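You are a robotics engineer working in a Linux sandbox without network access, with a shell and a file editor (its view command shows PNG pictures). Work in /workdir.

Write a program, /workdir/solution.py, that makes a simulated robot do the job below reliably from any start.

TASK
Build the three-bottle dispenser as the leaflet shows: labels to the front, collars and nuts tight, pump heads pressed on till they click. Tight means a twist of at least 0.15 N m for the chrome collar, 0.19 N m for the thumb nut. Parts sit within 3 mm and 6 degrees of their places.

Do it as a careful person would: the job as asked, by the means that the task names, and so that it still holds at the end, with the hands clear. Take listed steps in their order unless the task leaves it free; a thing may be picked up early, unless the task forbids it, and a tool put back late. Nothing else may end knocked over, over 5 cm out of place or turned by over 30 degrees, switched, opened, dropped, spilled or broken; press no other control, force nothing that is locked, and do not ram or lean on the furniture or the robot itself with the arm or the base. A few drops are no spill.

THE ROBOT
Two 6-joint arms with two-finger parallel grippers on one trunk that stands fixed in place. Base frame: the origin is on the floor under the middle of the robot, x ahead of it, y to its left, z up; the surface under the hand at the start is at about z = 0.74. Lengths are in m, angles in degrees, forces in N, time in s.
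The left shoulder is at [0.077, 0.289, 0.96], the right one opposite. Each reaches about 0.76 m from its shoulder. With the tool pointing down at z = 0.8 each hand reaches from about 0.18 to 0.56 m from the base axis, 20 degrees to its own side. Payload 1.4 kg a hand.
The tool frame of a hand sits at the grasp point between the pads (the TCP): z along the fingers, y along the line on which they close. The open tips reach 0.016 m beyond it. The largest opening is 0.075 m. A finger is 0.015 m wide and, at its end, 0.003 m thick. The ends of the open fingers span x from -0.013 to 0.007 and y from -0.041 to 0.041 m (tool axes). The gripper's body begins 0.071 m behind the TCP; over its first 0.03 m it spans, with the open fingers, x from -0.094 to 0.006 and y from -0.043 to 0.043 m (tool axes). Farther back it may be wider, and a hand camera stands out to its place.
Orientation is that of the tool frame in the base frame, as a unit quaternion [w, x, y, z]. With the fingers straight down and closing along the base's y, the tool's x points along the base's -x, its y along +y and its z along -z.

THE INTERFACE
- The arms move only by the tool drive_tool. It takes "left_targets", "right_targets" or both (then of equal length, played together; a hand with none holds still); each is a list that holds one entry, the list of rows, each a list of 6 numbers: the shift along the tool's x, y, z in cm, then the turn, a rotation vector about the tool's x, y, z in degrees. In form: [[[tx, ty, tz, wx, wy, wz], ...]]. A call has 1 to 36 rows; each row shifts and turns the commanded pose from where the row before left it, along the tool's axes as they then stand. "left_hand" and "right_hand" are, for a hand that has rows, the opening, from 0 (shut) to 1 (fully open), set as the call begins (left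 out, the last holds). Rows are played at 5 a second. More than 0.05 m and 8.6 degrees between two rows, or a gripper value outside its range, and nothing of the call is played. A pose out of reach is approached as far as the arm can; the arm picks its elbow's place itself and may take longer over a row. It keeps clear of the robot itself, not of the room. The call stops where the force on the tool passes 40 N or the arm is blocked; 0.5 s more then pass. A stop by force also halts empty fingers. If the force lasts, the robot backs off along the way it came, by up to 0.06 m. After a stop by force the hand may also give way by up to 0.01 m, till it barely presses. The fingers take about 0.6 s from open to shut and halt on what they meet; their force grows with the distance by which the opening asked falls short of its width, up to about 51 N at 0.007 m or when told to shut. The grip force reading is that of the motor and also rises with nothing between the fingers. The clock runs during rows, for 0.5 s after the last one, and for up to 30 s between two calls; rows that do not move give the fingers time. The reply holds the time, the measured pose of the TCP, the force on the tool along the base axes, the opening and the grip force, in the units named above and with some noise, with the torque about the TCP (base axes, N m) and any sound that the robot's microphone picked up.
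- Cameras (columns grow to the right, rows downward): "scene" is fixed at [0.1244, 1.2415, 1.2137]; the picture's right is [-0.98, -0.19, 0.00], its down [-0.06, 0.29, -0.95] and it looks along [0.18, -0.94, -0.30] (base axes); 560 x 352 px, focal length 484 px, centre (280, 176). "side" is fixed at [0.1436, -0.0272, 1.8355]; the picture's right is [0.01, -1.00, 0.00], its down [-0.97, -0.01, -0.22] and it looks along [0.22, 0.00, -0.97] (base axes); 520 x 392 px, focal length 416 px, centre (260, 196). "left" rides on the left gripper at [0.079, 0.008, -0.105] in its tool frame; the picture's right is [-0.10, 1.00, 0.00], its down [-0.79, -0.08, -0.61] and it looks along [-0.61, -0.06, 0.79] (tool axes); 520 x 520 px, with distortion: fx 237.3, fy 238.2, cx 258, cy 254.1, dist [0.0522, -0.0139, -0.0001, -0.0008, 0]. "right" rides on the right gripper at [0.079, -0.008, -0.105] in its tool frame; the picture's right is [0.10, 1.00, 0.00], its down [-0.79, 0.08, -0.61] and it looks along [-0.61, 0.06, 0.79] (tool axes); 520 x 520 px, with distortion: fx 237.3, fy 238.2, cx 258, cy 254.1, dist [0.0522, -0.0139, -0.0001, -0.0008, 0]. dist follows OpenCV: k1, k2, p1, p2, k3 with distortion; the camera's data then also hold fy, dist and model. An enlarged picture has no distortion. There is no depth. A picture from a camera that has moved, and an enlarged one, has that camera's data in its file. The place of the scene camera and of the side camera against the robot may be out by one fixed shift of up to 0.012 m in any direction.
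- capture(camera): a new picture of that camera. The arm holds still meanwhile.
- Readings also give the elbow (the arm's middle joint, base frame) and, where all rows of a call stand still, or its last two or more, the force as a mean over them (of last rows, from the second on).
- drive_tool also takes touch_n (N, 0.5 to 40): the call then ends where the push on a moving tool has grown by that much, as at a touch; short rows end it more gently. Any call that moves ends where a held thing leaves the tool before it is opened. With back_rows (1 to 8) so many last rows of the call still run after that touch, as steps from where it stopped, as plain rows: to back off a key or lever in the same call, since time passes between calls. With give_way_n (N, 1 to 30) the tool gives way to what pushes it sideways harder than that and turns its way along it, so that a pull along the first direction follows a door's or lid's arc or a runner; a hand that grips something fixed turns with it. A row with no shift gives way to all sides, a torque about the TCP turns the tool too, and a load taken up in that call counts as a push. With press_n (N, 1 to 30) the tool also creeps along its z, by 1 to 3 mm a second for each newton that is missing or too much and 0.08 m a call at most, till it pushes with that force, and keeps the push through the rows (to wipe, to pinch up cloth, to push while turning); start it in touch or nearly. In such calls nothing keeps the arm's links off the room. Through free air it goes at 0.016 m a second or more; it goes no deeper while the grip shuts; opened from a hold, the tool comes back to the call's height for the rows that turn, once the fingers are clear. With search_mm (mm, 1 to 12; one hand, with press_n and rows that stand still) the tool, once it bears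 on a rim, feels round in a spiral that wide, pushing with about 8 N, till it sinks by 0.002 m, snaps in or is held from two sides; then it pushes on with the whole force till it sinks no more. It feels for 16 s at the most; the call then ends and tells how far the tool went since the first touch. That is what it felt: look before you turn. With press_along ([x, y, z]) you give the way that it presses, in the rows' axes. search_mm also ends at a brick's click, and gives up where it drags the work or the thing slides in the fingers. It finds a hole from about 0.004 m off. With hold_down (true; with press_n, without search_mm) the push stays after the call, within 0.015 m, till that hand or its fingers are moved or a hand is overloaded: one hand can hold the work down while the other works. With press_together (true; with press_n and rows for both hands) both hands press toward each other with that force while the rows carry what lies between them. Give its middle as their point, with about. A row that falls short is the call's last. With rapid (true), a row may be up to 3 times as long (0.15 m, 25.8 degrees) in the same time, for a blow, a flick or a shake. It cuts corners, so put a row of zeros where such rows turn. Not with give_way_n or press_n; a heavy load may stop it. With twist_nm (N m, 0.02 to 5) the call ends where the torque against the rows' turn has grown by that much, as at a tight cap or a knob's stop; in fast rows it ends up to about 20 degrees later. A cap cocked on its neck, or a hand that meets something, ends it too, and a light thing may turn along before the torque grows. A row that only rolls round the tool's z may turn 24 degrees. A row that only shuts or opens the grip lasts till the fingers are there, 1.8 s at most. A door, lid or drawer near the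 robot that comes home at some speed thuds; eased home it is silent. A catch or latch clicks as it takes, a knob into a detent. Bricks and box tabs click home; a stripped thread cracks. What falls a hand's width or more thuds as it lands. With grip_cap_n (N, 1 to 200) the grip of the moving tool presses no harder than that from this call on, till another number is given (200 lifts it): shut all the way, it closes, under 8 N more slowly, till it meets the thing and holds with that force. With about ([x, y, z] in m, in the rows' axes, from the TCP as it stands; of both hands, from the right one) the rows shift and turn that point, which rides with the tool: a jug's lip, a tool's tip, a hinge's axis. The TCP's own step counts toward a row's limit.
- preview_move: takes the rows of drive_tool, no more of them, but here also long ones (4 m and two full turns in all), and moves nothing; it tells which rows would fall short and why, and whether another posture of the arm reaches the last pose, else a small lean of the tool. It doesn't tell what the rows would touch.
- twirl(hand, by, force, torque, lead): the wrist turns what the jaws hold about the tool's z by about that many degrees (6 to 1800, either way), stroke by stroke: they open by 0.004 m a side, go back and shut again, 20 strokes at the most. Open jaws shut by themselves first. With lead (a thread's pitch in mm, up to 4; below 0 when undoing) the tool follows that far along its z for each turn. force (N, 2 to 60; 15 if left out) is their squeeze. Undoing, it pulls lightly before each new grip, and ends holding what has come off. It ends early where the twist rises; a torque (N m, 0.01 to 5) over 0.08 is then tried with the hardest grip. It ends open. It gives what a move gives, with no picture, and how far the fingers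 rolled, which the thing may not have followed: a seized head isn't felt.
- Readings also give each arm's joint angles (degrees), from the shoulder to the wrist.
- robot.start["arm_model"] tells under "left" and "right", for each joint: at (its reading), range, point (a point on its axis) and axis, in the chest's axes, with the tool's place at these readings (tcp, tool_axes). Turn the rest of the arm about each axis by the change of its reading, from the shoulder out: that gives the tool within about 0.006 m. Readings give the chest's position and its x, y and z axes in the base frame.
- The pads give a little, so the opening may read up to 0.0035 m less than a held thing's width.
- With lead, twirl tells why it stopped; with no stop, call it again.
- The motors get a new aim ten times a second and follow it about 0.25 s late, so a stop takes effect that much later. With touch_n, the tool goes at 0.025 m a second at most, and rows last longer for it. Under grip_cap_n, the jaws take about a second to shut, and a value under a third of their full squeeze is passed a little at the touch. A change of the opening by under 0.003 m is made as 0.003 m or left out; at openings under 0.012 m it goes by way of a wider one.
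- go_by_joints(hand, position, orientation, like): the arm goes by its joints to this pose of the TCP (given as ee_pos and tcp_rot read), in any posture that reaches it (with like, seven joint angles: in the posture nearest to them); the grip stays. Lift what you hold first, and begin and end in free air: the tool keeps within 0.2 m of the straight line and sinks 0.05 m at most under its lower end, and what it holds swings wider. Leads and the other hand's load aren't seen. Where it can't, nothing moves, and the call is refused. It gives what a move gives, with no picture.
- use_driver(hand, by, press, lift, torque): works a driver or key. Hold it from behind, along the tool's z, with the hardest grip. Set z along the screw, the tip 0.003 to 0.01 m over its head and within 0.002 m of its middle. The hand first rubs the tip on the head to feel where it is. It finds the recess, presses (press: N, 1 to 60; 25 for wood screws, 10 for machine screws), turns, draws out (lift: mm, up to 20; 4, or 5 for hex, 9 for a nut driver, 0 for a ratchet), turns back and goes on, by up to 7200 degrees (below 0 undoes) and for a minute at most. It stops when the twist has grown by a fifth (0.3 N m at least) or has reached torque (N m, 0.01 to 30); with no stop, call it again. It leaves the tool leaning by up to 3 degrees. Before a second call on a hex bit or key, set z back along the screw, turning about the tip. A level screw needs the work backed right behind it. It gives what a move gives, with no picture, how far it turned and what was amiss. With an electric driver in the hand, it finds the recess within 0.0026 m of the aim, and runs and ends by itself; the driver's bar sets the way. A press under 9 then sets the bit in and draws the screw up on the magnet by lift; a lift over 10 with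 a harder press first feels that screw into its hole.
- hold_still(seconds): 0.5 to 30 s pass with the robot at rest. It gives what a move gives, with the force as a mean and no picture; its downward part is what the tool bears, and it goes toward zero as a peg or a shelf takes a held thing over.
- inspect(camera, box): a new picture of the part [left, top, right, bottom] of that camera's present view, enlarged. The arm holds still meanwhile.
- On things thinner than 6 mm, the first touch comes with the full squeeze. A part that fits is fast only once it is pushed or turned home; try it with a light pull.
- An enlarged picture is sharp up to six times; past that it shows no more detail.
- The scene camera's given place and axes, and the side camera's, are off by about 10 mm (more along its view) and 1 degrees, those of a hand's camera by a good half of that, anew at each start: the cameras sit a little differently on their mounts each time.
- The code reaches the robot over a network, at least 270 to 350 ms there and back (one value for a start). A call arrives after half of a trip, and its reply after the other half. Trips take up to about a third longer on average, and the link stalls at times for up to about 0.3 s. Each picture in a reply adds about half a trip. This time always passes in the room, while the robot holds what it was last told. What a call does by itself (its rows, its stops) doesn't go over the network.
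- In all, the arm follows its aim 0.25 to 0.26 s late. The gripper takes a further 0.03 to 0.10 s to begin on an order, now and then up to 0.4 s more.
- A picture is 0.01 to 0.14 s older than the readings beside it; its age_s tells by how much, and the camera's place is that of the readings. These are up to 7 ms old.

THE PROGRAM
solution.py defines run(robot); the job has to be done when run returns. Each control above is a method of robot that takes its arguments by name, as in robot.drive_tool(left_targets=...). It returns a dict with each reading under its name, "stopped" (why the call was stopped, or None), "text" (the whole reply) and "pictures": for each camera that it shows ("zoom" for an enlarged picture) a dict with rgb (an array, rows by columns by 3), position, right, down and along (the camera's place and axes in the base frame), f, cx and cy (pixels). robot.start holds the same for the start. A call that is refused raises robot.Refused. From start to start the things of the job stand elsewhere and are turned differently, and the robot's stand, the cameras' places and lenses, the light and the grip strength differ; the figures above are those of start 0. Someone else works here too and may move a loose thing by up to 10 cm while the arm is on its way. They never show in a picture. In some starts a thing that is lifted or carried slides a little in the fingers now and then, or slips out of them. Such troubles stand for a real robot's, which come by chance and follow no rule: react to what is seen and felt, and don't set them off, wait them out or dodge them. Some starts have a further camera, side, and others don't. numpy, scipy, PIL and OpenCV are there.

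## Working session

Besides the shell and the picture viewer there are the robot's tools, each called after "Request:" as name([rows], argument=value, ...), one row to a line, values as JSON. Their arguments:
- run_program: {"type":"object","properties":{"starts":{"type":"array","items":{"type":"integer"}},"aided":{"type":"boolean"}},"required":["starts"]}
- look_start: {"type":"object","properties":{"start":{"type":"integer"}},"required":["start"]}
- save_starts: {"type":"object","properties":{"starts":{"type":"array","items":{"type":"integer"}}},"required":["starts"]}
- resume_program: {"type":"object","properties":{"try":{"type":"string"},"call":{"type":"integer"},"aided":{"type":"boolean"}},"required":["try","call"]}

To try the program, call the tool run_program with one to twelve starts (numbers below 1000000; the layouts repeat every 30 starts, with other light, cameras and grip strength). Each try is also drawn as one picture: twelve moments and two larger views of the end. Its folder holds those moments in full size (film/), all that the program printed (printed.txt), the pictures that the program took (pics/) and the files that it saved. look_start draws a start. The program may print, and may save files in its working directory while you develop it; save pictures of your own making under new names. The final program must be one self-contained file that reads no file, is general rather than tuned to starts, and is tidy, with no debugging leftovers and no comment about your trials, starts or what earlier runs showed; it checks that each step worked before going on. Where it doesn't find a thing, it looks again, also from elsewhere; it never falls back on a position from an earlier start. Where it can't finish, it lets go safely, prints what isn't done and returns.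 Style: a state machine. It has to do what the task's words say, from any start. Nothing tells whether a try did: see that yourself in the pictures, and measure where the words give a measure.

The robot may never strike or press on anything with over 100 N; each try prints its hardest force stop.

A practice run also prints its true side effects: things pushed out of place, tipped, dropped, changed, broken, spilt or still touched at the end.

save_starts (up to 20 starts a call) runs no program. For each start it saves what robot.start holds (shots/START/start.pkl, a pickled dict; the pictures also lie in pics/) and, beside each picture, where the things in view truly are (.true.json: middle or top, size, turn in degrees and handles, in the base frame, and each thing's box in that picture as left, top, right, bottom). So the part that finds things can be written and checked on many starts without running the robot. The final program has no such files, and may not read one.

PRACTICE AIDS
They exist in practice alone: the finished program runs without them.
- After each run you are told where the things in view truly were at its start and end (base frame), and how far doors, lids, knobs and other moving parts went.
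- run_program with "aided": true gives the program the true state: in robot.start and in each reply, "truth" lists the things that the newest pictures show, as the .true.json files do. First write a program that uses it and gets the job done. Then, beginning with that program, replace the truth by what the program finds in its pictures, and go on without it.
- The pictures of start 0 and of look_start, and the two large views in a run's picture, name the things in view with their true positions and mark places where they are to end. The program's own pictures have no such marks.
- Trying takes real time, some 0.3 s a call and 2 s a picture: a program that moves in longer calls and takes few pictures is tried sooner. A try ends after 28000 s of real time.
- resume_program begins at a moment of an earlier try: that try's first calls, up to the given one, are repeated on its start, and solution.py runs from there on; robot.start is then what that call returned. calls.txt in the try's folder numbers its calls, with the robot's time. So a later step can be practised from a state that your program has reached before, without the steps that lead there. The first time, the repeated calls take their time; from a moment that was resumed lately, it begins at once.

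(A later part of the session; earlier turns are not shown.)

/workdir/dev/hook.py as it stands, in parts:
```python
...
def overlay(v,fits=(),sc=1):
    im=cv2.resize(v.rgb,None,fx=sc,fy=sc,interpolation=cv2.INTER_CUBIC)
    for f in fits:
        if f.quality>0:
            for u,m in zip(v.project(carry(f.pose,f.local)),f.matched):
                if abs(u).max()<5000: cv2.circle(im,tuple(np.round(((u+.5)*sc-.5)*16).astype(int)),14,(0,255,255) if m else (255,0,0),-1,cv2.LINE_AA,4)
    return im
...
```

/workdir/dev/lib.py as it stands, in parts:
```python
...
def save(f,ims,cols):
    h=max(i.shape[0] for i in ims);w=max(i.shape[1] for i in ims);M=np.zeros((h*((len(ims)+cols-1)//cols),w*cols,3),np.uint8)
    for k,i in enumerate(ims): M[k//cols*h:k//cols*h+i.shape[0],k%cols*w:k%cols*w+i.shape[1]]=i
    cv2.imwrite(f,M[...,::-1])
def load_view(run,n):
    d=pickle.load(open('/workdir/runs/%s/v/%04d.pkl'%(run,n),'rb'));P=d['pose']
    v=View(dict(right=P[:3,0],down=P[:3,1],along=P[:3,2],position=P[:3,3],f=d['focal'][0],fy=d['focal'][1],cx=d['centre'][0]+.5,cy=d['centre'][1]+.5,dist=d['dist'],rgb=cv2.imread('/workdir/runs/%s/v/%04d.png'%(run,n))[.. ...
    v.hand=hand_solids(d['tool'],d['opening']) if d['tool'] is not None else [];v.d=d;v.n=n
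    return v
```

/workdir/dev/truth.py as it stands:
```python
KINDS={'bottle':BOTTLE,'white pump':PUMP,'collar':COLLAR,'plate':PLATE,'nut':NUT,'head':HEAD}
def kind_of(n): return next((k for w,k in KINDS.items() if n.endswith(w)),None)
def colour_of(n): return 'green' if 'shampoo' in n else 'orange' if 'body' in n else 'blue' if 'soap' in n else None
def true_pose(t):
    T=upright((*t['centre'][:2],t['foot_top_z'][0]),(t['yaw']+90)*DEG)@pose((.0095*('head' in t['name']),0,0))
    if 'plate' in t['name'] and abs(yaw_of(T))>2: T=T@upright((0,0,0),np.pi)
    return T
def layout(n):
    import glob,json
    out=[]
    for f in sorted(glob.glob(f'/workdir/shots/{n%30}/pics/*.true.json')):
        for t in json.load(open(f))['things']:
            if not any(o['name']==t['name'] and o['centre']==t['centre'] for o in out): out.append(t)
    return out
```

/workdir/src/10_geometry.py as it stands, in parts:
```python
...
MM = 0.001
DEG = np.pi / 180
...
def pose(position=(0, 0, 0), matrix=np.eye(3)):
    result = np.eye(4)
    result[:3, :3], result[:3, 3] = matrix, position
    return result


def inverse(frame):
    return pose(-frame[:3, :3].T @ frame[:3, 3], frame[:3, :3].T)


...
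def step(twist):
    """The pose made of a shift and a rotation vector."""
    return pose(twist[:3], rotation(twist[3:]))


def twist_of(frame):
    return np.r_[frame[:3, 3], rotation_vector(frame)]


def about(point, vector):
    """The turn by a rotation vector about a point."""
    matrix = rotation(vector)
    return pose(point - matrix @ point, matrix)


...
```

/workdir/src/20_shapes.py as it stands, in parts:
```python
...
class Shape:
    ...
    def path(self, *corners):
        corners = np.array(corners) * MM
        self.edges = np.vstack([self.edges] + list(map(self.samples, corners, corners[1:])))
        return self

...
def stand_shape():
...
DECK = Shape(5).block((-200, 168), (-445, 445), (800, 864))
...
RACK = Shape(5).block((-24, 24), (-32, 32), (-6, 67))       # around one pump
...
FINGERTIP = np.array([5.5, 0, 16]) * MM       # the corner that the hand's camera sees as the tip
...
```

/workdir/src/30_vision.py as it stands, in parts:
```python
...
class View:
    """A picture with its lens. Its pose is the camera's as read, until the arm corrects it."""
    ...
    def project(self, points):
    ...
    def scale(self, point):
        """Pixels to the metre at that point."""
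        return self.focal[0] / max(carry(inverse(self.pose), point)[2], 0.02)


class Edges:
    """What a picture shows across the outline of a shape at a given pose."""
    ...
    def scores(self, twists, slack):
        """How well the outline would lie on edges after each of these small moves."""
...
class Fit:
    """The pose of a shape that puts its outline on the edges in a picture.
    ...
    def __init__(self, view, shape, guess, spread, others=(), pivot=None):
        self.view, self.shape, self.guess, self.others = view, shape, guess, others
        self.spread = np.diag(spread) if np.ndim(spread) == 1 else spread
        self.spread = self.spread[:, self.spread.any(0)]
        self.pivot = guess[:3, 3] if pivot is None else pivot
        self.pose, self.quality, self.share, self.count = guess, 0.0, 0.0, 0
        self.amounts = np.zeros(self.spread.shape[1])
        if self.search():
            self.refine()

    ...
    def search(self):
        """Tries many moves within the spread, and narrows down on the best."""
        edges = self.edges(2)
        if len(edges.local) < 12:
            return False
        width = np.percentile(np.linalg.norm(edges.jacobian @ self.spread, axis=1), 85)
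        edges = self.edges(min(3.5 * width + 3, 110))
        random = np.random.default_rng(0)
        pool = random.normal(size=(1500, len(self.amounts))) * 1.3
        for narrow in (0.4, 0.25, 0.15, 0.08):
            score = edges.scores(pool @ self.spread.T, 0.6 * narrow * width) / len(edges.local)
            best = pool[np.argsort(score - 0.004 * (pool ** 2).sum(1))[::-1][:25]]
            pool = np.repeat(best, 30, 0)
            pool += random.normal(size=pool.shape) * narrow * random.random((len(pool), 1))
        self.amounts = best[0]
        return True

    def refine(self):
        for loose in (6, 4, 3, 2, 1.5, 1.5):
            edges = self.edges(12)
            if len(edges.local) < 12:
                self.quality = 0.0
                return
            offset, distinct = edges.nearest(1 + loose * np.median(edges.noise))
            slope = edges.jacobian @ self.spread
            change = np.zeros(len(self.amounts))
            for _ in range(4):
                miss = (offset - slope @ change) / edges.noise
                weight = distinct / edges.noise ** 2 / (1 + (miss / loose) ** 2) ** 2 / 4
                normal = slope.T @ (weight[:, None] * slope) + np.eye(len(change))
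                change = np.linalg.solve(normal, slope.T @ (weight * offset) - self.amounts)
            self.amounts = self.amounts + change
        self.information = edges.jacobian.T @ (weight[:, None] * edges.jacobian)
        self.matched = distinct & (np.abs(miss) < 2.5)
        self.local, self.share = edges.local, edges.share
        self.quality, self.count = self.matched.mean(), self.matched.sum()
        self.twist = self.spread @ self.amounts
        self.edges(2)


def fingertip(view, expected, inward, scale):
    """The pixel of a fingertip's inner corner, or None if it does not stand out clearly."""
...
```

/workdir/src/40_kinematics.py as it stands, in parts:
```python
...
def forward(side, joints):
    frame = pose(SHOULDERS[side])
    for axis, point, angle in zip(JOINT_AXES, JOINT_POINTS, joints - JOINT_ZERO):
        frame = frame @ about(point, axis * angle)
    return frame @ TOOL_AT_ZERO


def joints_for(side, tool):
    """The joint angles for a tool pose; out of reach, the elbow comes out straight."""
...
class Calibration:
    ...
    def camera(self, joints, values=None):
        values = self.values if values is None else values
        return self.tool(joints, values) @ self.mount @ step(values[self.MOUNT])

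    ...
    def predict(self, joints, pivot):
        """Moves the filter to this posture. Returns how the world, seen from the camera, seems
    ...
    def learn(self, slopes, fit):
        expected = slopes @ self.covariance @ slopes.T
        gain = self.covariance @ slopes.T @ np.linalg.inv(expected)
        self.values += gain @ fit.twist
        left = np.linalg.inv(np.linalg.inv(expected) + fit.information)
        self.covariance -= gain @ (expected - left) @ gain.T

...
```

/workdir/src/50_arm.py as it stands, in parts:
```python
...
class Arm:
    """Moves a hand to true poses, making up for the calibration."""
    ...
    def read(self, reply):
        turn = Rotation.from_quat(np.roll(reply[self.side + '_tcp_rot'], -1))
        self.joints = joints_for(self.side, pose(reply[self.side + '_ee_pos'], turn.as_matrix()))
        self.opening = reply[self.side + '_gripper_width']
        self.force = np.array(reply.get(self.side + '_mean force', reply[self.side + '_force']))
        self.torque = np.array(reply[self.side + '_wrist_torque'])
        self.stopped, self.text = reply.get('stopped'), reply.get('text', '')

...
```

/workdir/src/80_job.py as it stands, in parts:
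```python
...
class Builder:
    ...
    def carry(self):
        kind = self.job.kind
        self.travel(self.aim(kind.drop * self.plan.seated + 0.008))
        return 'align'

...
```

View /workdir/pics/a.png

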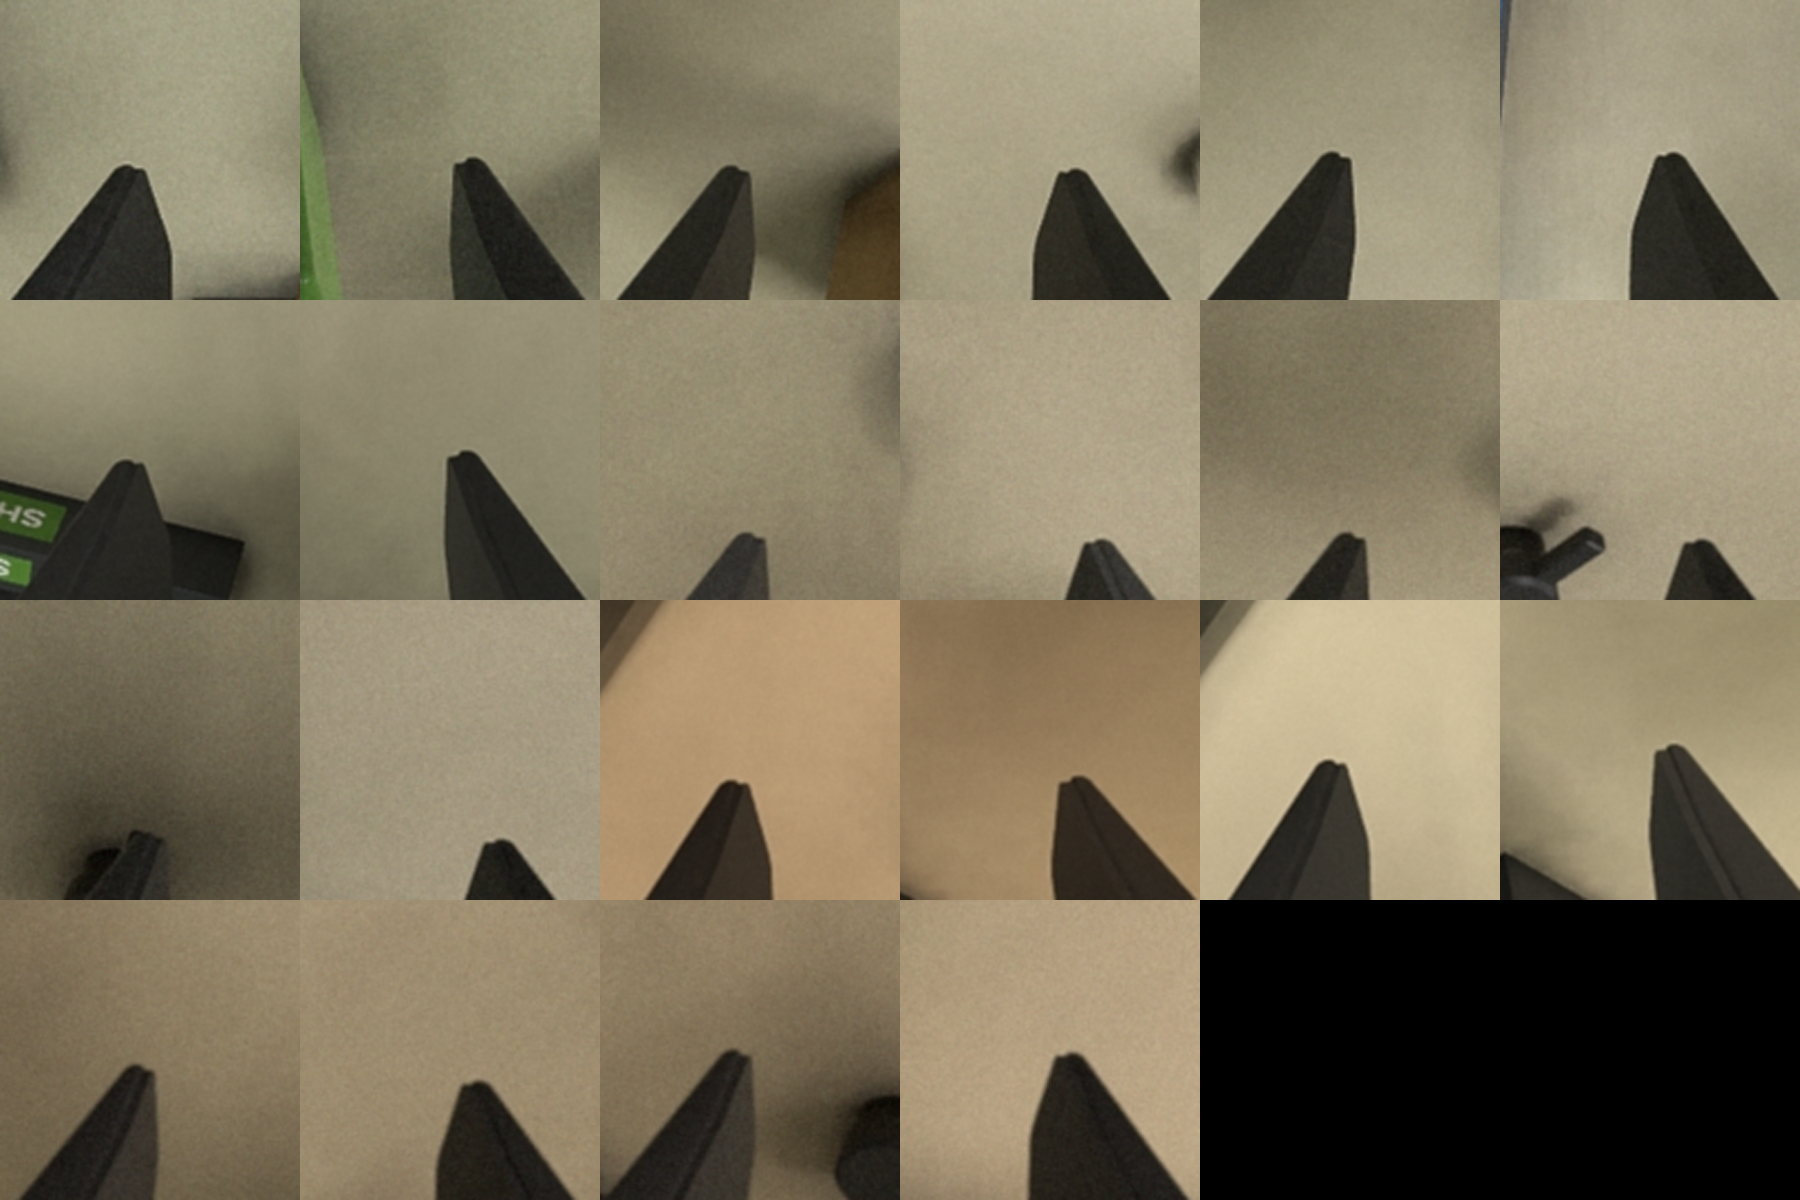

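```bash
cd /workdir && ls runs/018_start1/pics | head -12; cat runs/018_start1/pics/$(ls runs/018_start1/pics | grep json | sed -n 6p); head -8 runs/018_start1/calls.txt | cut -c1-200; ls runs/018_start1/pics | wc -l; du -sh runs; df -h /workdir | tail -1
```

```text
000_left.json
000_left.png
000_right.json
000_right.png
000_scene.json
000_scene.png
000_side.json
000_side.png
004_left.json
004_left.png
007_left.json
007_left.png
{"position": [0.2789, -0.0753, 0.9675], "right": [-0.6686, 0.7422, -0.0466], "down": [0.1631, 0.2074, 0.9646], "along": [0.7255, 0.6373, -0.2597], "f": 237.3, "cx": 258.0, "cy": 254.1, "fy": 238.2, "dist": [0.0522, -0.0139, -0.0001, -0.0008, 0], "model": "radial", "age_s": 0.031}1 3.4 s drive_tool
2 7.6 s drive_tool
3 7.9 s capture
4 13.9 s drive_tool
5 14.3 s capture
6 18.0 s drive_tool
7 18.3 s capture
8 22.4 s drive_tool
274
1.1G	runs
/dev/vda        252G  2.6G   79G   4% /
```

```bash
cd /workdir/dev && cat > t9.py <<'E'
from lib import *
import os
from scipy.optimize import least_squares
U6=np.r_[[MM]*3,[DEG]*3]
def data(R,side):
    js=[json.load(open(f)) for f in sorted(glob.glob(f'../runs/{R}/pics/*.json')) if not f.endswith('true.json') and not os.path.basename(f).startswith('000')]
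    vs=sorted(int(f[-8:-4]) for f in glob.glob(f'../runs/{R}/v/*.png'))
    st=pickle.load(open(f'../shots/{int(R.split("start")[1])}/start.pkl','rb'))
    import types;arm=Arm(types.SimpleNamespace(start=st),side);out=[];tips=[]
    for j,n in zip(js,vs):
        v=load_view(R,n);j['rgb']=np.zeros((2,2,3),np.uint8);raw=View(j).pose
        q=joints_for(side,raw@inverse(arm.calibration.mount))
        if np.abs(twist_of(inverse(forward(side,q)@arm.calibration.mount)@raw)).max()>1e-3 or abs(q[0])>2: continue
        out.append((n,v,q))
    return arm,out
if __name__=='__main__':
  for s,side,ns in ((1,'right',range(18,47)),(1,'left',list(range(3,16))+[33,35]),(0,'right',list(range(18,31))+[42,44]),(3,'left',list(range(3,16))+[35,37])):
    R='018_start%d'%s;arm,D=data(R,side);c=arm.calibration;obs=[];tp=None
    S=None
    for n,v,q in D:
        if n not in ns: continue
        if v.d['fits']:
            f=v.d['fits'][0];S=f['guess'];F=Fit(v,stand_shape(),f['pose'],U6*[3,3,3,1,1,1]);obs.append((q,S@inverse(F.pose)@v.pose,np.linalg.cholesky(F.information).T,n))
        elif n in(38,33,42,35):
            T=np.array([(FINGERTIP + (0, .075 / 2, 0)) * (1, sd, 1) for sd in (-1, 1)]);W=carry(v.d['tool'],T)
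            fo=[fingertip(v,e,i,v.scale(W[0])) for e,i in zip(v.project(W),(1,-1))]
            if all(x is not None for x in fo): 
                cam=v.pose;import copy;tp=(copy.copy(v),np.ravel(fo),T,inverse(c.mount)@inverse(forward(side,q))@View({**json.load(open(sorted(glob.glob(f'../runs/{R}/pics/*left.json'))[0])),'rgb':np.zeros((2,2,3),np.uint8)}).pose)
    def res(x,usetips):
        val=np.r_[x[:24]*c.DOUBT[:24],np.zeros(6)];r=[x]
        for k,(q,cam,L,n) in enumerate(obs):
            val[24:]=x[24+6*k:30+6*k]*c.DOUBT[24:];c.posture=q;P=pose(S[:3,3])
            r.append(L@twist_of(inverse(P)@c.camera(q,val)@inverse(cam)@P))
        v,fo,T,_=tp;v.pose=c.mount@step(val[c.MOUNT]);e=(v.project(T).ravel()-fo)/(.2*MM*v.scale(T[0]))
        res.e=e*.2
        return np.concatenate(r+[e*usetips])
    for u in (0,1):
        o=least_squares(res,np.zeros(24+6*len(obs)),args=(u,));res(o.x,u);x=o.x[:24]*c.DOUBT[:24]
        print(s,side,'tips',u,'chi2 %.1f'%(2*o.cost),'tipmiss',res.e,'\n  off',x[:6]/DEG,'sag',x[6:12]/DEG,'\n  base',x[12:18]/U6,'mount',x[18:24]/U6,'play rms',o.x[24:].reshape(-1,6).std(0))
E
python3 t9.py
```

```text
1 right tips 0 chi2 11.6 tipmiss [-0.48 -1.42 -1.17 -2.92] 
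  off [0.   0.21 0.34 1.63 1.39 1.69] sag [-0.    0.02  0.01  0.    0.01  0.  ] 
  base [ 4.88  1.36 -3.58 -0.3  -0.59 -0.01] mount [-2.66 -0.25  5.97  0.23 -0.4   0.86] play rms [0.27 0.35 0.16 0.37 0.17 0.28]
1 right tips 1 chi2 15.2 tipmiss [ 0.06  0.06 -0.06 -0.06] 
  off [0.01 0.31 0.42 1.51 1.39 2.95] sag [-0.    0.02  0.01 -0.05  0.    0.  ] 
  base [ 4.41  0.39 -0.14 -0.29 -0.59  0.03] mount [-5.05 -2.52  7.42  0.25  0.32 -0.15] play rms [0.31 0.36 0.17 0.34 0.17 0.26]
1 left tips 0 chi2 14.7 tipmiss [ 0.6  -1.44  0.45 -0.16] 
  off [-0.05  0.41  0.09 -0.2  -1.13  0.45] sag [-0.    0.02  0.04 -0.03 -0.05 -0.  ] 
  base [-0.54 -1.61 -0.88  0.26 -0.83 -0.31] mount [ 4.04 -0.35 -7.4  -0.54  0.31 -0.21] play rms [0.31 0.44 0.23 0.22 0.3  0.26]
1 left tips 1 chi2 16.6 tipmiss [ 0.02 -0.07 -0.05  0.07] 
  off [-0.05  0.44  0.17 -0.34 -1.13 -0.57] sag [ 0.    0.02  0.05 -0.02 -0.06  0.  ] 
  base [-0.64 -1.25  0.79  0.27 -0.81 -0.32] mount [ 6.   -1.17 -6.85 -0.55 -0.3   0.58] play rms [0.38 0.42 0.25 0.26 0.29 0.31]
0 right tips 0 chi2 17.4 tipmiss [-0.03 -1.39 -0.59 -1.68] 
  off [ 0.   -0.31  0.36 -1.92 -0.65 -1.76] sag [-0.    0.05  0.01  0.05  0.04  0.  ] 
  base [-5.1  -0.86 -1.71 -0.57 -0.79 -0.03] mount [ 0.06 -5.46  1.13  0.56 -0.16 -0.91] play rms [0.37 0.38 0.32 0.22 0.43 0.22]
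0 right tips 1 chi2 18.9 tipmiss [ 0.03 -0.   -0.05 -0.01] 
  off [ 0.   -0.17  0.47 -2.12 -0.63 -1.49] sag [-0.    0.05  0.02  0.    0.07 -0.  ] 
  base [-5.38 -1.23  1.11 -0.5  -0.82 -0.  ] mount [-0.63 -7.03  2.12  0.57 -0.01 -1.12] play rms [0.38 0.35 0.34 0.21 0.44 0.24]
3 left tips 0 chi2 14.8 tipmiss [-0.03 -1.91 -0.51 -1.44] 
  off [-0.05 -0.1   0.61  2.32 -0.24 -0.63] sag [ 0.    0.03  0.02 -0.02  0.1   0.  ] 
  base [11.46  1.05 -4.05  0.22 -0.59 -0.32] mount [-4.6   0.29 -2.98  0.1  -0.2   0.26] play rms [0.29 0.4  0.15 0.28 0.38 0.4 ]
3 left tips 1 chi2 16.6 tipmiss [-0.01 -0.05 -0.03  0.03] 
  off [-0.06  0.01  0.65  2.18 -0.23 -1.02] sag [-0.    0.03  0.02 -0.07  0.17  0.  ] 
  base [11.46  1.79 -1.38  0.21 -0.64 -0.37] mount [-4.34 -1.39 -2.08  0.13 -0.4   0.54] play rms [0.35 0.4  0.22 0.26 0.37 0.44]
```

```bash
cd /workdir/dev && cat > t10.py <<'E'
from t9 import *
for s,side,ns in ((1,'right',range(18,31)),):
    R='018_start%d'%s;arm,D=data(R,side);c=arm.calibration;ims=[]
    for n,v,q in D:
        if n not in ns: continue
        f=v.d['fits'][0];S=f['guess'];F=Fit(v,stand_shape(),f['pose'],U6*[3,3,3,1,1,1]);cam=S@inverse(F.pose)@v.pose
        print(n,'refit moved',F.twist/U6,'q%.2f'%F.quality,'sd',np.sqrt(np.diag(np.linalg.inv(F.information)))/U6);ims.append(overlay(v,[F]))
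        sl=c.predict(q,S[:3,3]);old=v.pose;v.pose=c.camera(q);print('   pose vs run',twist_of(inverse(old)@v.pose)/U6)
        fit=Fit(v,stand_shape(),S,np.linalg.cholesky(sl@c.covariance@sl.T));c.learn(sl,fit);P=pose(S[:3,3])
        print('   fit',fit.twist/U6,'q%.2f'%fit.quality,'left',twist_of(inverse(P)@c.camera(q)@inverse(cam)@P)/U6,'\n   mount',c.values[18:24]/U6,'sd',np.sqrt(np.diag(c.covariance))[18:24]/U6,'off',c.values[:6]/DEG)
save('../pics/a.png',ims,4)
E
python3 t10.py
```

```text
18 refit moved [ 0.01  0.01 -0.02  0.01 -0.01  0.01] q0.76 sd [0.15 0.14 0.26 0.1  0.13 0.07]
   pose vs run [ 0.  0.  0. -0.  0.  0.]
   fit [-2.18 13.77 15.27  1.61 -2.02  2.89] q0.76 left [ 0.67  0.48 -0.02  0.01 -0.01  0.01] 
   mount [ 0.39  0.09  0.9   0.37 -0.42  0.09] sd [4.86 4.61 4.79 1.1  1.09 1.06] off [-0.16  0.36  0.21  0.96  0.77  1.05]
20 refit moved [ 0.01 -3.67 -0.08  1.27 -0.06 -0.29] q0.91 sd [0.17 0.5  0.53 0.21 0.24 0.1 ]
   pose vs run [ 0.  0.  0. -0.  0.  0.]
   fit [ 8.5   2.65  0.05 -0.16 -0.59  0.11] q0.83 left [ 0.04 -3.63 -0.1   1.28 -0.07 -0.31] 
   mount [ 2.67  2.37  4.36 -0.04 -0.19 -0.1 ] sd [2.72 4.07 2.6  0.37 0.75 0.79] off [-0.22  0.42  0.25  1.46  0.59  1.08]
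22 refit moved [ 0.06 -0.83  0.21  0.48 -0.35  0.05] q0.75 sd [0.13 0.55 0.46 0.11 0.12 0.06]
   pose vs run [0. 0. 0. 0. 0. 0.]
   fit [-1.69 -1.25  1.86  0.26 -0.01 -0.2 ] q0.72 left [ 0.02 -0.84  0.24  0.48 -0.35  0.05] 
   mount [ 1.69  1.23  4.47 -0.02 -0.31 -0.12] sd [2.58 3.99 2.58 0.33 0.72 0.78] off [-0.13  0.73 -0.64  2.68  0.98  1.36]
24 refit moved [-0.17 -0.05  0.11 -0.05  0.18 -0.06] q0.76 sd [0.24 0.17 0.24 0.08 0.15 0.08]
   pose vs run [ 0.  0.  0. -0.  0. -0.]
   fit [ 1.87  0.07  0.93  0.14  0.01 -0.28] q0.76 left [-0.17 -0.05  0.11 -0.05  0.18 -0.06] 
   mount [ 1.4   2.11  3.69 -0.01 -0.37 -0.13] sd [2.54 3.51 2.44 0.29 0.67 0.77] off [-0.13  0.78 -0.28  2.34  0.8   1.37]
26 refit moved [-0.07  0.01  0.02 -0.09  0.12 -0.08] q0.83 sd [0.13 0.08 0.14 0.1  0.11 0.09]
   pose vs run [ 0.  0.  0. -0.  0. -0.]
   fit [ 0.45  0.9  -0.71 -0.17  0.6  -0.02] q0.82 left [-0.16  0.    0.03 -0.08  0.12 -0.08] 
   mount [ 1.63  0.77  5.45 -0.1  -0.81 -0.07] sd [2.46 3.24 1.74 0.23 0.63 0.77] off [ 0.01  1.25 -0.79  2.36  1.17  2.04]
28 refit moved [-0.35 -0.06  0.18 -0.25  0.35 -0.22] q0.86 sd [0.19 0.09 0.17 0.11 0.13 0.11]
   pose vs run [0. 0. 0. 0. 0. 0.]
   fit [ 0.76 -0.79 -2.2  -0.28  0.32 -0.09] q0.84 left [-0.37 -0.06  0.18 -0.25  0.35 -0.22] 
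   mount [-0.16  5.06  4.39 -0.1  -0.68  0.16] sd [2.21 2.58 1.4  0.19 0.62 0.76] off [-0.01  1.11 -0.58  2.08  1.44  1.8 ]
30 refit moved [-0.36  0.07  0.33 -0.04  0.32 -0.06] q0.87 sd [0.2  0.1  0.19 0.14 0.13 0.14]
   pose vs run [ 0.  0.  0. -0. -0.  0.]
   fit [-1.25 -2.09 -0.98 -0.29  0.34 -0.  ] q0.84 left [-0.37  0.07  0.32 -0.04  0.32 -0.06] 
   mount [-0.46  6.15  4.14 -0.09 -0.6   0.22] sd [2.13 2.4  1.24 0.18 0.62 0.76] off [-0.01  1.24 -0.67  1.91  1.47  1.86]
```

```bash
cd /workdir && cp src/30_vision.py /tmp/old_vision.py && python3 - <<'E'
s=open('src/30_vision.py').read()
a=s.index("        if self.search():");b=s.index("    def refine(self):")
s=s[:a]+'''        edges = self.edges(2)
        if len(edges.local) < 12:
            return
        width = np.percentile(np.linalg.norm(edges.jacobian @ self.spread, axis=1), 85)
        self.search(1.5 * width)
        self.search(min(1.5 * width, 9 * np.median(edges.noise)))
        self.refine()

    def edges(self, reach):
        twist = self.spread @ self.amounts
        self.pose = pose(twist[:3]) @ about(self.pivot, twist[3:]) @ self.guess
        return Edges(self.view, self.shape, self.pose, self.pivot + twist[:3], self.others, reach)

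    def search(self, width):
        """Tries many moves of about this many pixels, and narrows down on the best."""
        edges, size = self.edges(min(2.4 * width + 3, 110)), len(self.amounts)
        slope, random = edges.jacobian @ self.spread, np.random.default_rng(0)
        best, count = np.zeros((1, size)), max(len(slope), 1)
        for share in (1, 0.35, 0.2, 0.12, 0.07):
            scatter = np.linalg.cholesky(np.linalg.inv(
                2 * slope.T @ slope / count / (share * width) ** 2 + np.eye(size) / 4))
            pool = np.repeat(best, 1000 // len(best), 0)
            pool += random.normal(size=pool.shape) @ scatter.T * random.random((len(pool), 1))
            score = edges.scores(pool @ self.spread.T, 0.3 * share * width) / count
            score -= 0.004 * ((pool + self.amounts) ** 2).sum(1)
            best = pool[np.argsort(-score)[:25]]
        self.amounts = self.amounts + best[0]

'''+s[b:]
open('src/30_vision.py','w').write(s)
E
cd dev && cat > t11.py <<'E'
from lib import *
exec(open('truth.py').read())
import time
SH={k.name:k.shape for k in KINDS.values()};SH.update(stand=stand_shape(),DECK=DECK,RACK=RACK)
U6=np.r_[[MM]*3,[DEG]*3]
rows=[];t0=time.time()
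for R in sys.argv[1:]:
  for f in sorted(glob.glob(f'../runs/{R}/v/*.jpg')):
    n=int(f[-8:-4]);v=load_view(R,n)
    for d in v.d['fits']:
        if d['quality']<.5: continue
        F=Fit(v,SH[d['shape']],d['guess'],d['spread'],[(T,SH[s].solids) for T,s in d['others'] if s in SH],d['pivot'])
        dq=F.quality-d['quality'];rows.append(dq)
        if abs(dq)>.05: print(R,n,d['shape'],'%.2f -> %.2f'%(d['quality'],F.quality),twist_of(inverse(d['pose'])@F.pose)/U6)
print(len(rows),'mean dq %.4f'%np.mean(rows),'t %.2f'%((time.time()-t0)/len(rows)))
E
python3 t11.py 018_start0 018_start1 018_start3 018_start4
```

```text
018_start0 78 pump 0.84 -> 0.91 [ 1.11  2.2  -0.58  0.42 -0.21 -0.03]
018_start1 20 stand 0.83 -> 0.90 [ 0.04 -3.8   0.06  1.24 -0.12 -0.33]
018_start1 252 nut 0.62 -> 0.70 [-0.49  1.17 -0.51  0.    0.    0.  ]
018_start1 258 nut 0.74 -> 0.68 [ 0.2  -0.49  0.17  0.    0.    0.  ]
018_start1 261 nut 0.73 -> 0.67 [-0.49  1.35 -0.12  0.    0.    0.  ]
018_start3 3 stand 0.54 -> 0.74 [-0.03 -8.61  0.32 -1.6   0.09 -0.45]
018_start4 212 stand 0.81 -> 0.74 [ 0.02 -0.    0.01  0.   -0.   -0.  ]
414 mean dq 0.0008 t 0.08
```

```bash
cd /workdir && for s in 3 0 4; do sed -n '/== carry.*plate/,/== choose/p' runs/018_start$s/dev.log | cut -c1-190 | head -$((s==3?32:12)); echo; done; sed -n '/== align.*collar/,/== fasten/p' runs/018_start4/dev.log | cut -c1-190
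```

```text
== carry @161 400s real476 plate 0
 #162 407s l n26 [-325.9 -139.8  -47.4]  F [ 0.6 -1.  -1. ] T [0.0, 0.01, -0.01] w49.2 f52   
  v163 stand q0.95 n39 sh0.09 d [-1.5 -0.6 -0.3 -0.   0.2 -0. ] at [-1.5 -0.6 -0.3] tilt0.2 yaw-0.0 
  v164 plate q0.83 n167 sh0.74 d [ 0.1 -0.4 -0.1 -0.1  0.2 -0. ] at [-41.9   2.6 139.3] tilt0.4 yaw0.0 vs truth [-0.9 -0.4  2.3] yaw 0 (tilt 1)
 #165 411s l n10 [ 0.  42.4  2.9]  F [ 0.  -0.5 -0.2] T [0.0, 0.02, -0.01] w49.2 f52   
  v166 plate q0.82 n165 sh0.74 d [-0.1  0.3 -0.2 -0.2  0.2  0.1] at [  0.3  -0.2 139.3] tilt0.3 yaw0.2 vs truth [-0.7 -0.2  1.3] yaw 0 (tilt 1)
== insert @166 411s real498 plate 0
 #167 418s l n26 [0. 0. 0.] press=4 F [-0.3  0.1  1.2] T [0.0, 0.02, 0.03] w49.2 f52   
  v168 plate q0.83 n164 sh0.73 d [ 0.   0.1 -0.2 -0.1  0.4 -0. ] at [  1.6  -1.5 109.8] tilt0.6 yaw0.2 vs truth [-1.4  0.5 -0.2] yaw 0 (tilt 1)
  LEFT 17.8 sank 29.3 [[0.423, -0.002], 0.85, -90.0, 1]
 #169 423s l n16 [0. 0. 0.] press=4 F [-1.3  1.   4. ] T [0.01, 0.05, 0.06] w49.2 f52   
  v170 plate q0.84 n166 sh0.73 d [ 0.   0.1 -0.  -0.   0.4 -0. ] at [  1.7  -1.4 109.8] tilt0.8 yaw0.2 vs truth [-1.3  0.6 -0.2] yaw 0 (tilt 1)
  LEFT 17.8 sank 0.0 [[0.423, -0.002], 0.85, -90.0, 1]
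 #171 438s l n5 [0. 0. 0.] press=8 search=4 F [0.1 0.  7.3] T [-0.1, 0.0, -0.01] w48.8 f52 in row 5: it sank and bears again, or is held from two sides {'the left tool went since the first t
  SEARCH 
 #172 442s l n16 [0. 0. 0.] press=4 F [-0.5  0.1  3.7] T [-0.03, -0.04, 0.0] w48.8 f52   
  v173 plate q0.86 n157 sh0.67 d [ 0.  -0.2  0.3 -1.  -0.5 -0.5] at [ -2.3   1.2 101.2] tilt5.1 yaw-0.5 vs truth [-0.3  0.2 11.2] yaw -1 (tilt 5)
  LEFT 9.2 sank 0.0 [[0.418, 0.001], 0.83, -90.0, 5]
 #174 455s l n5 [0. 0. 0.] press=8 search=4 F [-0.8  0.9  6.9] T [-0.09, -0.04, -0.06] w48.8 f51 in row 5: it sank and bears again, or is held from two sides {'the left tool went since the f
  SEARCH 
 #175 458s l n13 [0. 0. 0.] press=4 F [-0.3  0.8  3.6] T [0.04, 0.07, 0.03] w48.8 f52   
  v176 plate q0.86 n148 sh0.64 d [ 0.   0.1  0.2  1.6  0.3 -0.1] at [-2.7 -2.2 92. ] tilt1.7 yaw-0.4 vs truth [-2.7 -1.2  1. ] yaw -0 (tilt 3)
  LEFT 0.0 sank 0.2 [[0.42, -0.001], 0.831, -90.0, 3]
== release @176 458s real618 plate 0
 #177 460s l n2 [0. 0. 0.] grip=200 open=0.8 F [-0.   0.2  1.4] T [0.01, 0.02, -0.01] w60.1 f0   
 #178 462s l n6 [ -7.3   2.2 -37.9]  F [ 0.3  0.2 -0.6] T [-0.01, -0.04, 0.02] w60.1 f0   
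== verify @178 462s real621 plate 0
  v179 stand q1.00 n15 sh0.05 d [-1.5 -2.2  0.4 -0.1  0.  -0.3] at [-1.5 -2.2  0.4] tilt0.1 yaw-0.3 
  v180 plate q0.79 n157 sh0.74 d [ 0.7  0.2  1.2 -0.1  0.2  0.1] at [-2.  -2.  93.2] tilt1.6 yaw-0.3 vs truth [-2.  -1.   1.2] yaw -0 (tilt 0)
== choose @180 462s real623 plate 0

== carry @159 400s real460 plate 0
 #160 408s l n26 [-305.  -151.1  -51.1]  F [-0.3 -0.  -0.7] T [0.03, 0.02, 0.03] w48.8 f51   
  v161 stand q0.89 n32 sh0.12 d [ 0.  -0.3  0.   0.  -0.  -0.1] at [ 0.  -0.3  0. ] tilt0.0 yaw-0.1 
  v162 plate q0.91 n173 sh0.71 d [-0.  -0.5 -0.3  0.   0.  -0. ] at [-41.8   1.9 142.6] tilt0.1 yaw-0.2 vs truth [ 0.2 -0.1  1.6] yaw -0 (tilt 0)
 #163 412s l n10 [-2.1 41.3  4.2]  F [-0.2  0.2 -0.2] T [0.01, 0.03, -0.01] w48.8 f51   
  v164 plate q0.88 n168 sh0.71 d [-0.   0.1 -0.1  0.2 -0.  -0. ] at [  0.   -0.1 138.6] tilt0.3 yaw-0.2 vs truth [ 0.  -0.1  0.6] yaw -0 (tilt 0)
== insert @164 412s real481 plate 0
 #165 418s l n26 [0. 0. 0.] press=4 F [-0.2 -0.2 -0.3] T [0.03, 0.0, 0.04] w48.8 f51   
  v166 plate q0.89 n152 sh0.63 d [ 0.   0.3  0.4 -0.3 -0.1  0. ] at [-1.2  0.8 95.4] tilt0.5 yaw-0.2 vs truth [-0.2 -0.2  1.4] yaw -0 (tilt 1)
  LEFT 3.4 sank 43.6 [[0.369, 0.051], 0.834, -90.0, 1]
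 #167 422s l n11 [0. 0. 0.] press=4 F [-0.4 -0.1  3.6] T [0.05, 0.02, 0.03] w48.8 f51   
  v168 plate q0.91 n155 sh0.63 d [ 0.   0.   0.   0.1 -0.   0. ] at [-0.9  0.8 93.2] tilt0.5 yaw-0.2 vs truth [ 0.1 -0.2  1.2] yaw -0 (tilt 1)

== carry @183 444s real556 plate 0
 #184 450s l n26 [-315.3 -125.4 -101.6]  F [-0.2  0.2 -0.5] T [0.01, -0.05, -0.01] w48.9 f58   
  v185 stand q0.96 n53 sh0.16 d [-0.5  0.1 -0.1  0.1  0.  -0.2] at [-0.5  0.1 -0.1] tilt0.1 yaw-0.2 
  v186 plate q0.84 n146 sh0.64 d [ 0.  -0.2 -4.1  0.3  0.2 -0.3] at [-39.1   1.8 139.2] tilt0.2 yaw0.1 vs truth [0.9 0.8 2.2] yaw 0 (tilt 1)
 #187 454s l n10 [ 1.1 39.3  2.6]  F [ 0.2 -0.3 -0.4] T [0.0, 0.0, 0.03] w48.9 f58   
  v188 plate q0.79 n137 sh0.64 d [ 0.   0.4  0.1 -0.1  0.   0. ] at [ -1.8  -0.6 135.9] tilt0.2 yaw0.0 vs truth [0.2 0.4 1.9] yaw 0 (tilt 1)
== insert @188 454s real575 plate 0
 #189 461s l n26 [0. 0. 0.] press=4 F [-0.1  0.1 -0.3] T [0.02, 0.0, 0.01] w48.9 f58   
  v190 plate q0.81 n132 sh0.60 d [-0.   0.1 -0.   0.1 -0.   0. ] at [-0.8 -0.7 95.6] tilt0.2 yaw-0.2 vs truth [0.2 0.3 1.6] yaw -0 (tilt 1)
  LEFT 3.6 sank 40.3 [[0.419, 0.099], 0.834, -90.0, 1]
 #191 464s l n11 [0. 0. 0.] press=4 F [0.  0.1 3.9] T [0.0, 0.02, 0.04] w48.9 f58   
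  v192 plate q0.83 n134 sh0.60 d [ 0.  -0.   0.  -0.4  0.1  0. ] at [-0.2 -0.7 93.1] tilt0.4 yaw-0.2 vs truth [0.8 0.3 1.1] yaw -0 (tilt 0)

== align @108 262s real254 collar -62
  v109 stand q0.85 n313 sh0.79 d [-0.9 -0.1 -0.3 -0.1  0.   0.1] at [-0.9 -0.1 -0.3] tilt0.1 yaw0.1 
  v110 collar q0.89 n80 sh0.82 d [-0.1 -0.2 -3.8 -0.   0.1 -0.1] at [  2.3 -63.3 138. ] tilt0.2 yaw134.4 vs truth [ 0.3 -1.3 -0. ] yaw 0 (tilt 0)
  miss [-2.5 -0.7 43.3  0.2 -0.  -0.6]
 #111 265s r n8 [0.2 2.3 0.3]  F [0.8 1.  0.1] T [0.0, 0.06, 0.0] w30.0 f58   
  v112 stand q0.80 n292 sh0.77 d [-0.5  0.2 -0.1 -0.  -0.   0.1] at [-0.5  0.2 -0.1] tilt0.0 yaw0.1 
  v113 collar q0.91 n83 sh0.83 d [ 0.1  0.2 -0.2  0.1 -0.  -0. ] at [  0.3 -61.5 135.3] tilt0.3 yaw134.9 vs truth [ 0.3 -0.5  0.3] yaw 0 (tilt 1)
  miss [ 0.1 -0.6 40.6  0.1  0.3 -0.1]
== insert @113 265s real261 collar -62
 #114 272s r n23 [0. 0. 0.] press=4 F [-0.2 -0.4  2.4] T [-0.01, 0.0, 0.0] w30.0 f58   
  v115 collar q0.85 n69 sh0.74 d [ 0.   0.  -0.   0.  -0.2  0.1] at [  1.5 -60.7 106. ] tilt0.7 yaw134.9 vs truth [-0.5 -0.7 -0. ] yaw 0 (tilt 1)
  LEFT 5.0 sank 29.3 [[0.422, 0.04], 0.846, 45.0, 1]
 #116 275s r n11 [0. 0. 0.] press=4 F [-0.7 -1.2  4.4] T [-0.03, 0.03, 0.04] w30.0 f58   
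  v117 collar q0.84 n67 sh0.73 d [ 0.   0.1 -0.1  0.1  0.  -0.1] at [  1.4 -60.5 105.4] tilt0.6 yaw134.8 vs truth [-0.6 -0.5 -0.6] yaw 0 (tilt 1)
  LEFT 4.4 sank 0.4 [[0.422, 0.04], 0.846, 45.0, 1]
 #118 280s r n5 [0. 0. 0.] press=8 search=4 F [-0.8 -1.2  8. ] T [0.0, 0.02, -0.05] w30.0 f58 in row 5: it sank and bears again, or is held from two sides {'the right tool went since the fir
  SEARCH 
 #119 283s r n11 [0. 0. 0.] press=4 F [ 0.2 -0.1  5.1] T [0.01, 0.05, -0.02] w30.0 f58   
  v120 collar q0.86 n62 sh0.65 d [-0.1 -0.2  0.1 -0.1  0.   0. ] at [  1.3 -63.9 100.6] tilt0.3 yaw134.4 vs truth [ 0.3 -0.9 -0.4] yaw 0 (tilt 0)
  LEFT -0.4 sank 0.3 [[0.421, 0.037], 0.841, 45.0, 0]
== fasten @120 283s real296 collar -62
```

```bash
cd /workdir && sed -n '/== grip @/,/== choose @77/p' runs/018_start4/dev.log | cut -c1-190 | head -50; grep -hE "^  v[0-9]+ (pump|nut|head|collar|plate|bottle)" runs/018_start[034]/dev.log | python3 -c "
import sys,re
for l in sys.stdin:
    d=[float(x) for x in re.search(r' d \[(.*?)\]',l).group(1).split()]
    if max(map(abs,d[:3]))>2.6 or max(map(abs,d[3:]))>2: print(l.strip()[:150])"
```

```text
== grip @49 143s real106 bottle -62
 #50 146s l n11 [ 3.9 -0.9 27.8]  F [-0.1  0.4  0.4] T [0.02, 0.01, 0.0] w38.1 f0   
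  v51 bottle q0.91 n239 sh0.95 d [-0.1 -1.2 -1.6  0.   0.  -1.4] at [-82.8 117.2  -2.2] tilt0.0 yaw77.7 vs truth [ 0.2 -1.8 -2.2] yaw -1 (tilt 0)
 #52 150s l n11 [0.7 0.2 2.2]  F [-0.1 -0.1  0.5] T [0.01, 0.02, 0.03] w38.1 f0   
 #53 152s l n5 [0. 0. 0.] grip=200 open=0 F [ 0.9 -0.7  4.8] T [0.15, 0.08, -0.03] w22.8 f59   
 #54 154s l n6 [ -4.9   0.8 -29.5]  F [ 0.1 -0.5 -2.5] T [0.0, -0.03, 0.01] w22.8 f59   
  v55 bottle q0.93 n168 sh0.87 d [-0.  -0.2  0.5 -0.1 -0.2  0.3] at [-81.6 118.7  24.6] tilt0.3 yaw78.0 vs truth [ 1.4 -0.3 -1.4] yaw -1 (tilt 0)
== carry @55 154s real117 bottle -62
 #56 160s l n23 [-182.9  -87.7   21.4]  F [-0.  -0.3 -1.1] T [0.02, 0.01, 0.03] w22.8 f59   
== align @56 160s real127 bottle -62
  v57 stand q0.75 n88 sh0.38 d [-0.8 -0.1  0.2  0.1  0.   0. ] at [-0.8 -0.1  0.2] tilt0.1 yaw0.0 
  v58 bottle q0.93 n151 sh0.86 d [-0.2  1.2  1.4 -0.4 -0.1  1.3] at [  0.6 -61.5  35.6] tilt0.4 yaw1.3 vs truth [ 0.6  0.5 -0.4] yaw 0 (tilt 1)
  miss [ 0.6  0.5 29.6 -0.2 -0.4  1.3]
 #59 164s l n8 [ 0.3 -0.2  7.9]  F [-0.2  0.2 -0.9] T [-0.01, 0.02, 0.0] w22.8 f59   
  v60 stand q0.75 n90 sh0.39 d [-0.7  0.  -0.   0.1  0.  -0. ] at [-0.7  0.  -0. ] tilt0.1 yaw-0.0 
  v61 bottle q0.86 n140 sh0.86 d [ 0.   0.4  0.5 -0.1 -0.   0. ] at [  1.4 -61.9  29.2] tilt0.4 yaw0.3 vs truth [0.4 1.1 0.2] yaw 0 (tilt 1)
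  miss [ 1.4  0.1 23.2 -0.2 -0.3  0.3]
 #62 167s l n8 [ 0.1 -0.8  1.5]  F [-0.5 -0.1 -0.9] T [0.03, -0.01, 0.03] w22.8 f59   
  v63 stand q0.74 n92 sh0.41 d [-0.9 -1.   0.1  0.   0.  -0.1] at [-0.9 -1.   0.1] tilt0.0 yaw-0.1 
  v64 bottle q0.90 n146 sh0.86 d [-0.  -0.  -0.1 -0.   0.  -0. ] at [  0.  -60.   25.4] tilt0.4 yaw-0.0 vs truth [0.  1.  0.4] yaw -0 (tilt 1)
  miss [ 0.   2.  19.4  0.4 -0.  -0. ]
 #65 171s l n8 [-1.7 -0.3 -2.1]  F [ 0.1 -0.1 -1.1] T [0.02, -0.01, 0.04] w22.8 f59   
  v66 stand q0.73 n91 sh0.41 d [-0.3 -0.1  0.1  0.   0.  -0. ] at [-0.3 -0.1  0.1] tilt0.0 yaw-0.0 
  v67 bottle q0.88 n142 sh0.86 d [ 0.   0.   0.1 -0.   0.  -0. ] at [ -0.2 -62.9  28.7] tilt0.0 yaw-0.3 vs truth [-0.2  1.1 -0.3] yaw 1 (tilt 1)
  miss [-0.2 -0.9 22.7  0.  -0.  -0.3]
 #68 174s l n8 [1.  0.4 0.9]  F [ 0.   0.2 -1. ] T [0.06, -0.01, 0.02] w22.8 f59   
  v69 stand q0.74 n89 sh0.39 d [-0.4 -0.   0.1  0.   0.  -0. ] at [-0.4 -0.   0.1] tilt0.0 yaw-0.0 
  v70 bottle q0.87 n141 sh0.86 d [-0. -0. -0. -0. -0.  0.] at [  1.  -61.5  28.7] tilt0.2 yaw0.3 vs truth [-0.   1.5  0.7] yaw 0 (tilt 1)
  miss [ 1.   0.5 22.7  0.1 -0.2  0.3]
 #71 178s l n8 [-0.2 -0.7  1.2]  F [-0.4  0.  -0.8] T [0.03, 0.01, 0.02] w22.8 f60   
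== insert @71 178s real158 bottle -62
 #72 182s l n17 [0. 0. 0.] press=4 F [-0.2  0.1  1.1] T [-0.1, -0.03, 0.02] w22.8 f59   
  v73 bottle q0.90 n121 sh0.71 d [ 0.  -0.5 -0.8  0.7  0.1 -0.1] at [ -0.4 -61.3   5.2] tilt1.0 yaw-0.3 vs truth [-0.4  1.7 -0.8] yaw -0 (tilt 1)
  LEFT -0.8 sank 20.8 [[0.42, 0.037], 0.746, -90.0, 1]
== release @73 182s real165 bottle -62
 #74 184s l n2 [0. 0. 0.] grip=200 open=0.451 F [-0.3  0.6  1.6] T [0.01, -0.02, 0.0] w33.9 f0   
 #75 186s l n6 [ -6.3   2.1 -38.9]  F [ 0.2 -0.4 -0.8] T [0.03, -0.04, 0.06] w33.9 f0   
== verify @75 186s real168 bottle -62
  v76 stand q0.81 n136 sh0.55 d [ 0.2 -0.4  0.8 -0.1 -0.1  0.1] at [ 0.2 -0.4  0.8] tilt0.1 yaw0.1 
  v77 bottle q0.85 n138 sh0.85 d [ 0.1  0.5  1.9 -0.5  0.1 -0.2] at [ -0.3 -60.7   7.1] tilt0.6 yaw-0.5 vs truth [-0.3  1.3  1.1] yaw -0 (tilt 0)
== choose @77 186s real170 bottle -62
== grip @80 201s real180 pump -62
 #81 205s r n11 [10.1  2.9 25.8]  F [-0.2 -0.6  0.8] T [0.01, 0.03, 0.01] w28.2 f0   
  v82 pump q0.93 n107 sh0.56 d [ 0.  -0.7  0.   0.   0.   0. ] at [ 129.8 -348.6    5.5] tilt0.0 yaw0.0 vs truth [-0.2 -0.6 -0.5] yaw 0 (tilt 0)
 #83 208s r n5 [0. 0. 0.] grip=200 open=0 F [-2.4 -0.5  2.5] T [-0.02, -0.02, -0.01] w12.6 f60   
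 #84 211s r n13 [-31.6   0.  -74. ]  F [-0.5 -0.3 -0.6] T [0.01, -0.01, 0.0] w12.6 f59   
  v85 pump q0.87 n141 sh0.79 d [ 1.2  2.8  0.  -2.2  1.5 -0.2] at [ 131.8 -348.3   80.7] tilt2.5 yaw-0.3 vs truth [-0.2 -0.3  0.7] yaw 0 (tilt 2)
== carry @85 211s real191 pump -62
 #86 218s r n25 [-158.1  263.8   34.7]  F [0.9 0.2 0.4] T [-0.03, 0.01, 0.0] w12.6 f59   
== align @86 218s real199 pump -62
v201 nut q0.94 n77 sh1.00 d [ 0.2 -2.7 -0.4  0.   0.   0. ] at [   0.2 -118.7  101.4] tilt0.0 yaw0.0 vs truth [ 0.2 -2.7  0.4] yaw 0 (tilt 0)
v204 nut q0.96 n79 sh1.00 d [ 0.4 -2.8 -0.8  0.   0.   0. ] at [   0.4 -118.8  100.6] tilt0.0 yaw0.0 vs truth [ 0.4 -2.8 -0.4] yaw 0 (tilt 0)
v207 nut q0.95 n78 sh1.00 d [ 0.4 -2.8 -0.3  0.   0.   0. ] at [   0.4 -118.8  100.3] tilt0.0 yaw0.0 vs truth [ 0.4 -2.8  0.3] yaw 0 (tilt 0)
v210 nut q0.95 n78 sh1.00 d [ 0.5 -2.8 -0.8  0.   0.   0. ] at [   0.5 -118.8   99.6] tilt0.0 yaw0.0 vs truth [ 0.5 -2.8 -0.4] yaw 0 (tilt 0)
v219 nut q0.93 n76 sh1.00 d [ 0.3 -2.7 -0.6  0.   0.   0. ] at [   0.3 -118.7   98. ] tilt0.0 yaw0.0 vs truth [ 0.3 -2.7 -0. ] yaw 0 (tilt 0)
v225 nut q0.95 n78 sh1.00 d [ 0.5 -2.7 -0.4  0.   0.   0. ] at [   0.5 -118.7   96.8] tilt0.0 yaw0.0 vs truth [ 0.5 -2.7 -0.2] yaw 0 (tilt 0)
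v231 nut q0.93 n76 sh1.00 d [ 0.6 -2.9 -0.3  0.   0.   0. ] at [   0.6 -118.9   95.9] tilt0.0 yaw0.0 vs truth [ 0.6 -2.9 -0.1] yaw 0 (tilt 0)
v234 nut q0.94 n77 sh1.00 d [ 0.4 -3.  -0.2  0.   0.   0. ] at [   0.4 -119.    95.7] tilt0.0 yaw0.0 vs truth [ 0.4 -3.  -0.3] yaw 0 (tilt 0)
v302 head q0.93 n129 sh1.00 d [ 0.9  0.9  4.8  0.1 -0.2 -0.1] at [  0.9 -61.8 124.2] tilt0.5 yaw-0.1 vs truth [ 0.4 -0.8  0.2] yaw -0 (tilt 0)
v318 head q0.97 n134 sh1.00 d [ 1.4  1.9  5.6  0.3 -0.4  0.2] at [  0.5 -62.3 124.3] tilt0.4 yaw-0.0 vs truth [-0.  -0.3  0.3] yaw -0 (tilt 1)
v85 pump q0.87 n141 sh0.79 d [ 1.2  2.8  0.  -2.2  1.5 -0.2] at [ 131.8 -348.3   80.7] tilt2.5 yaw-0.3 vs truth [-0.2 -0.3  0.7] yaw 0 (tilt 2)
v110 collar q0.89 n80 sh0.82 d [-0.1 -0.2 -3.8 -0.   0.1 -0.1] at [  2.3 -63.3 138. ] tilt0.2 yaw134.4 vs truth [ 0.3 -1.3 -0. ] yaw 0 (tilt 0)
v186 plate q0.84 n146 sh0.64 d [ 0.  -0.2 -4.1  0.3  0.2 -0.3] at [-39.1   1.8 139.2] tilt0.2 yaw0.1 vs truth [0.9 0.8 2.2] yaw 0 (tilt 1)
v199 nut q0.95 n77 sh1.00 d [-2.7 -0.2  0.7  0.   0.   0. ] at [-164.7 -216.2    0.7] tilt0.0 yaw17.0 vs truth [-2.7 -0.2  0.7] yaw 0 (tilt 0)
v336 head q0.96 n134 sh1.00 d [-0.3  1.4  4.8 -0.1 -0.2  0. ] at [  1.1 -61.1 124.1] tilt1.1 yaw-0.6 vs truth [0.6 0.1 1.1] yaw 0 (tilt 1)
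```

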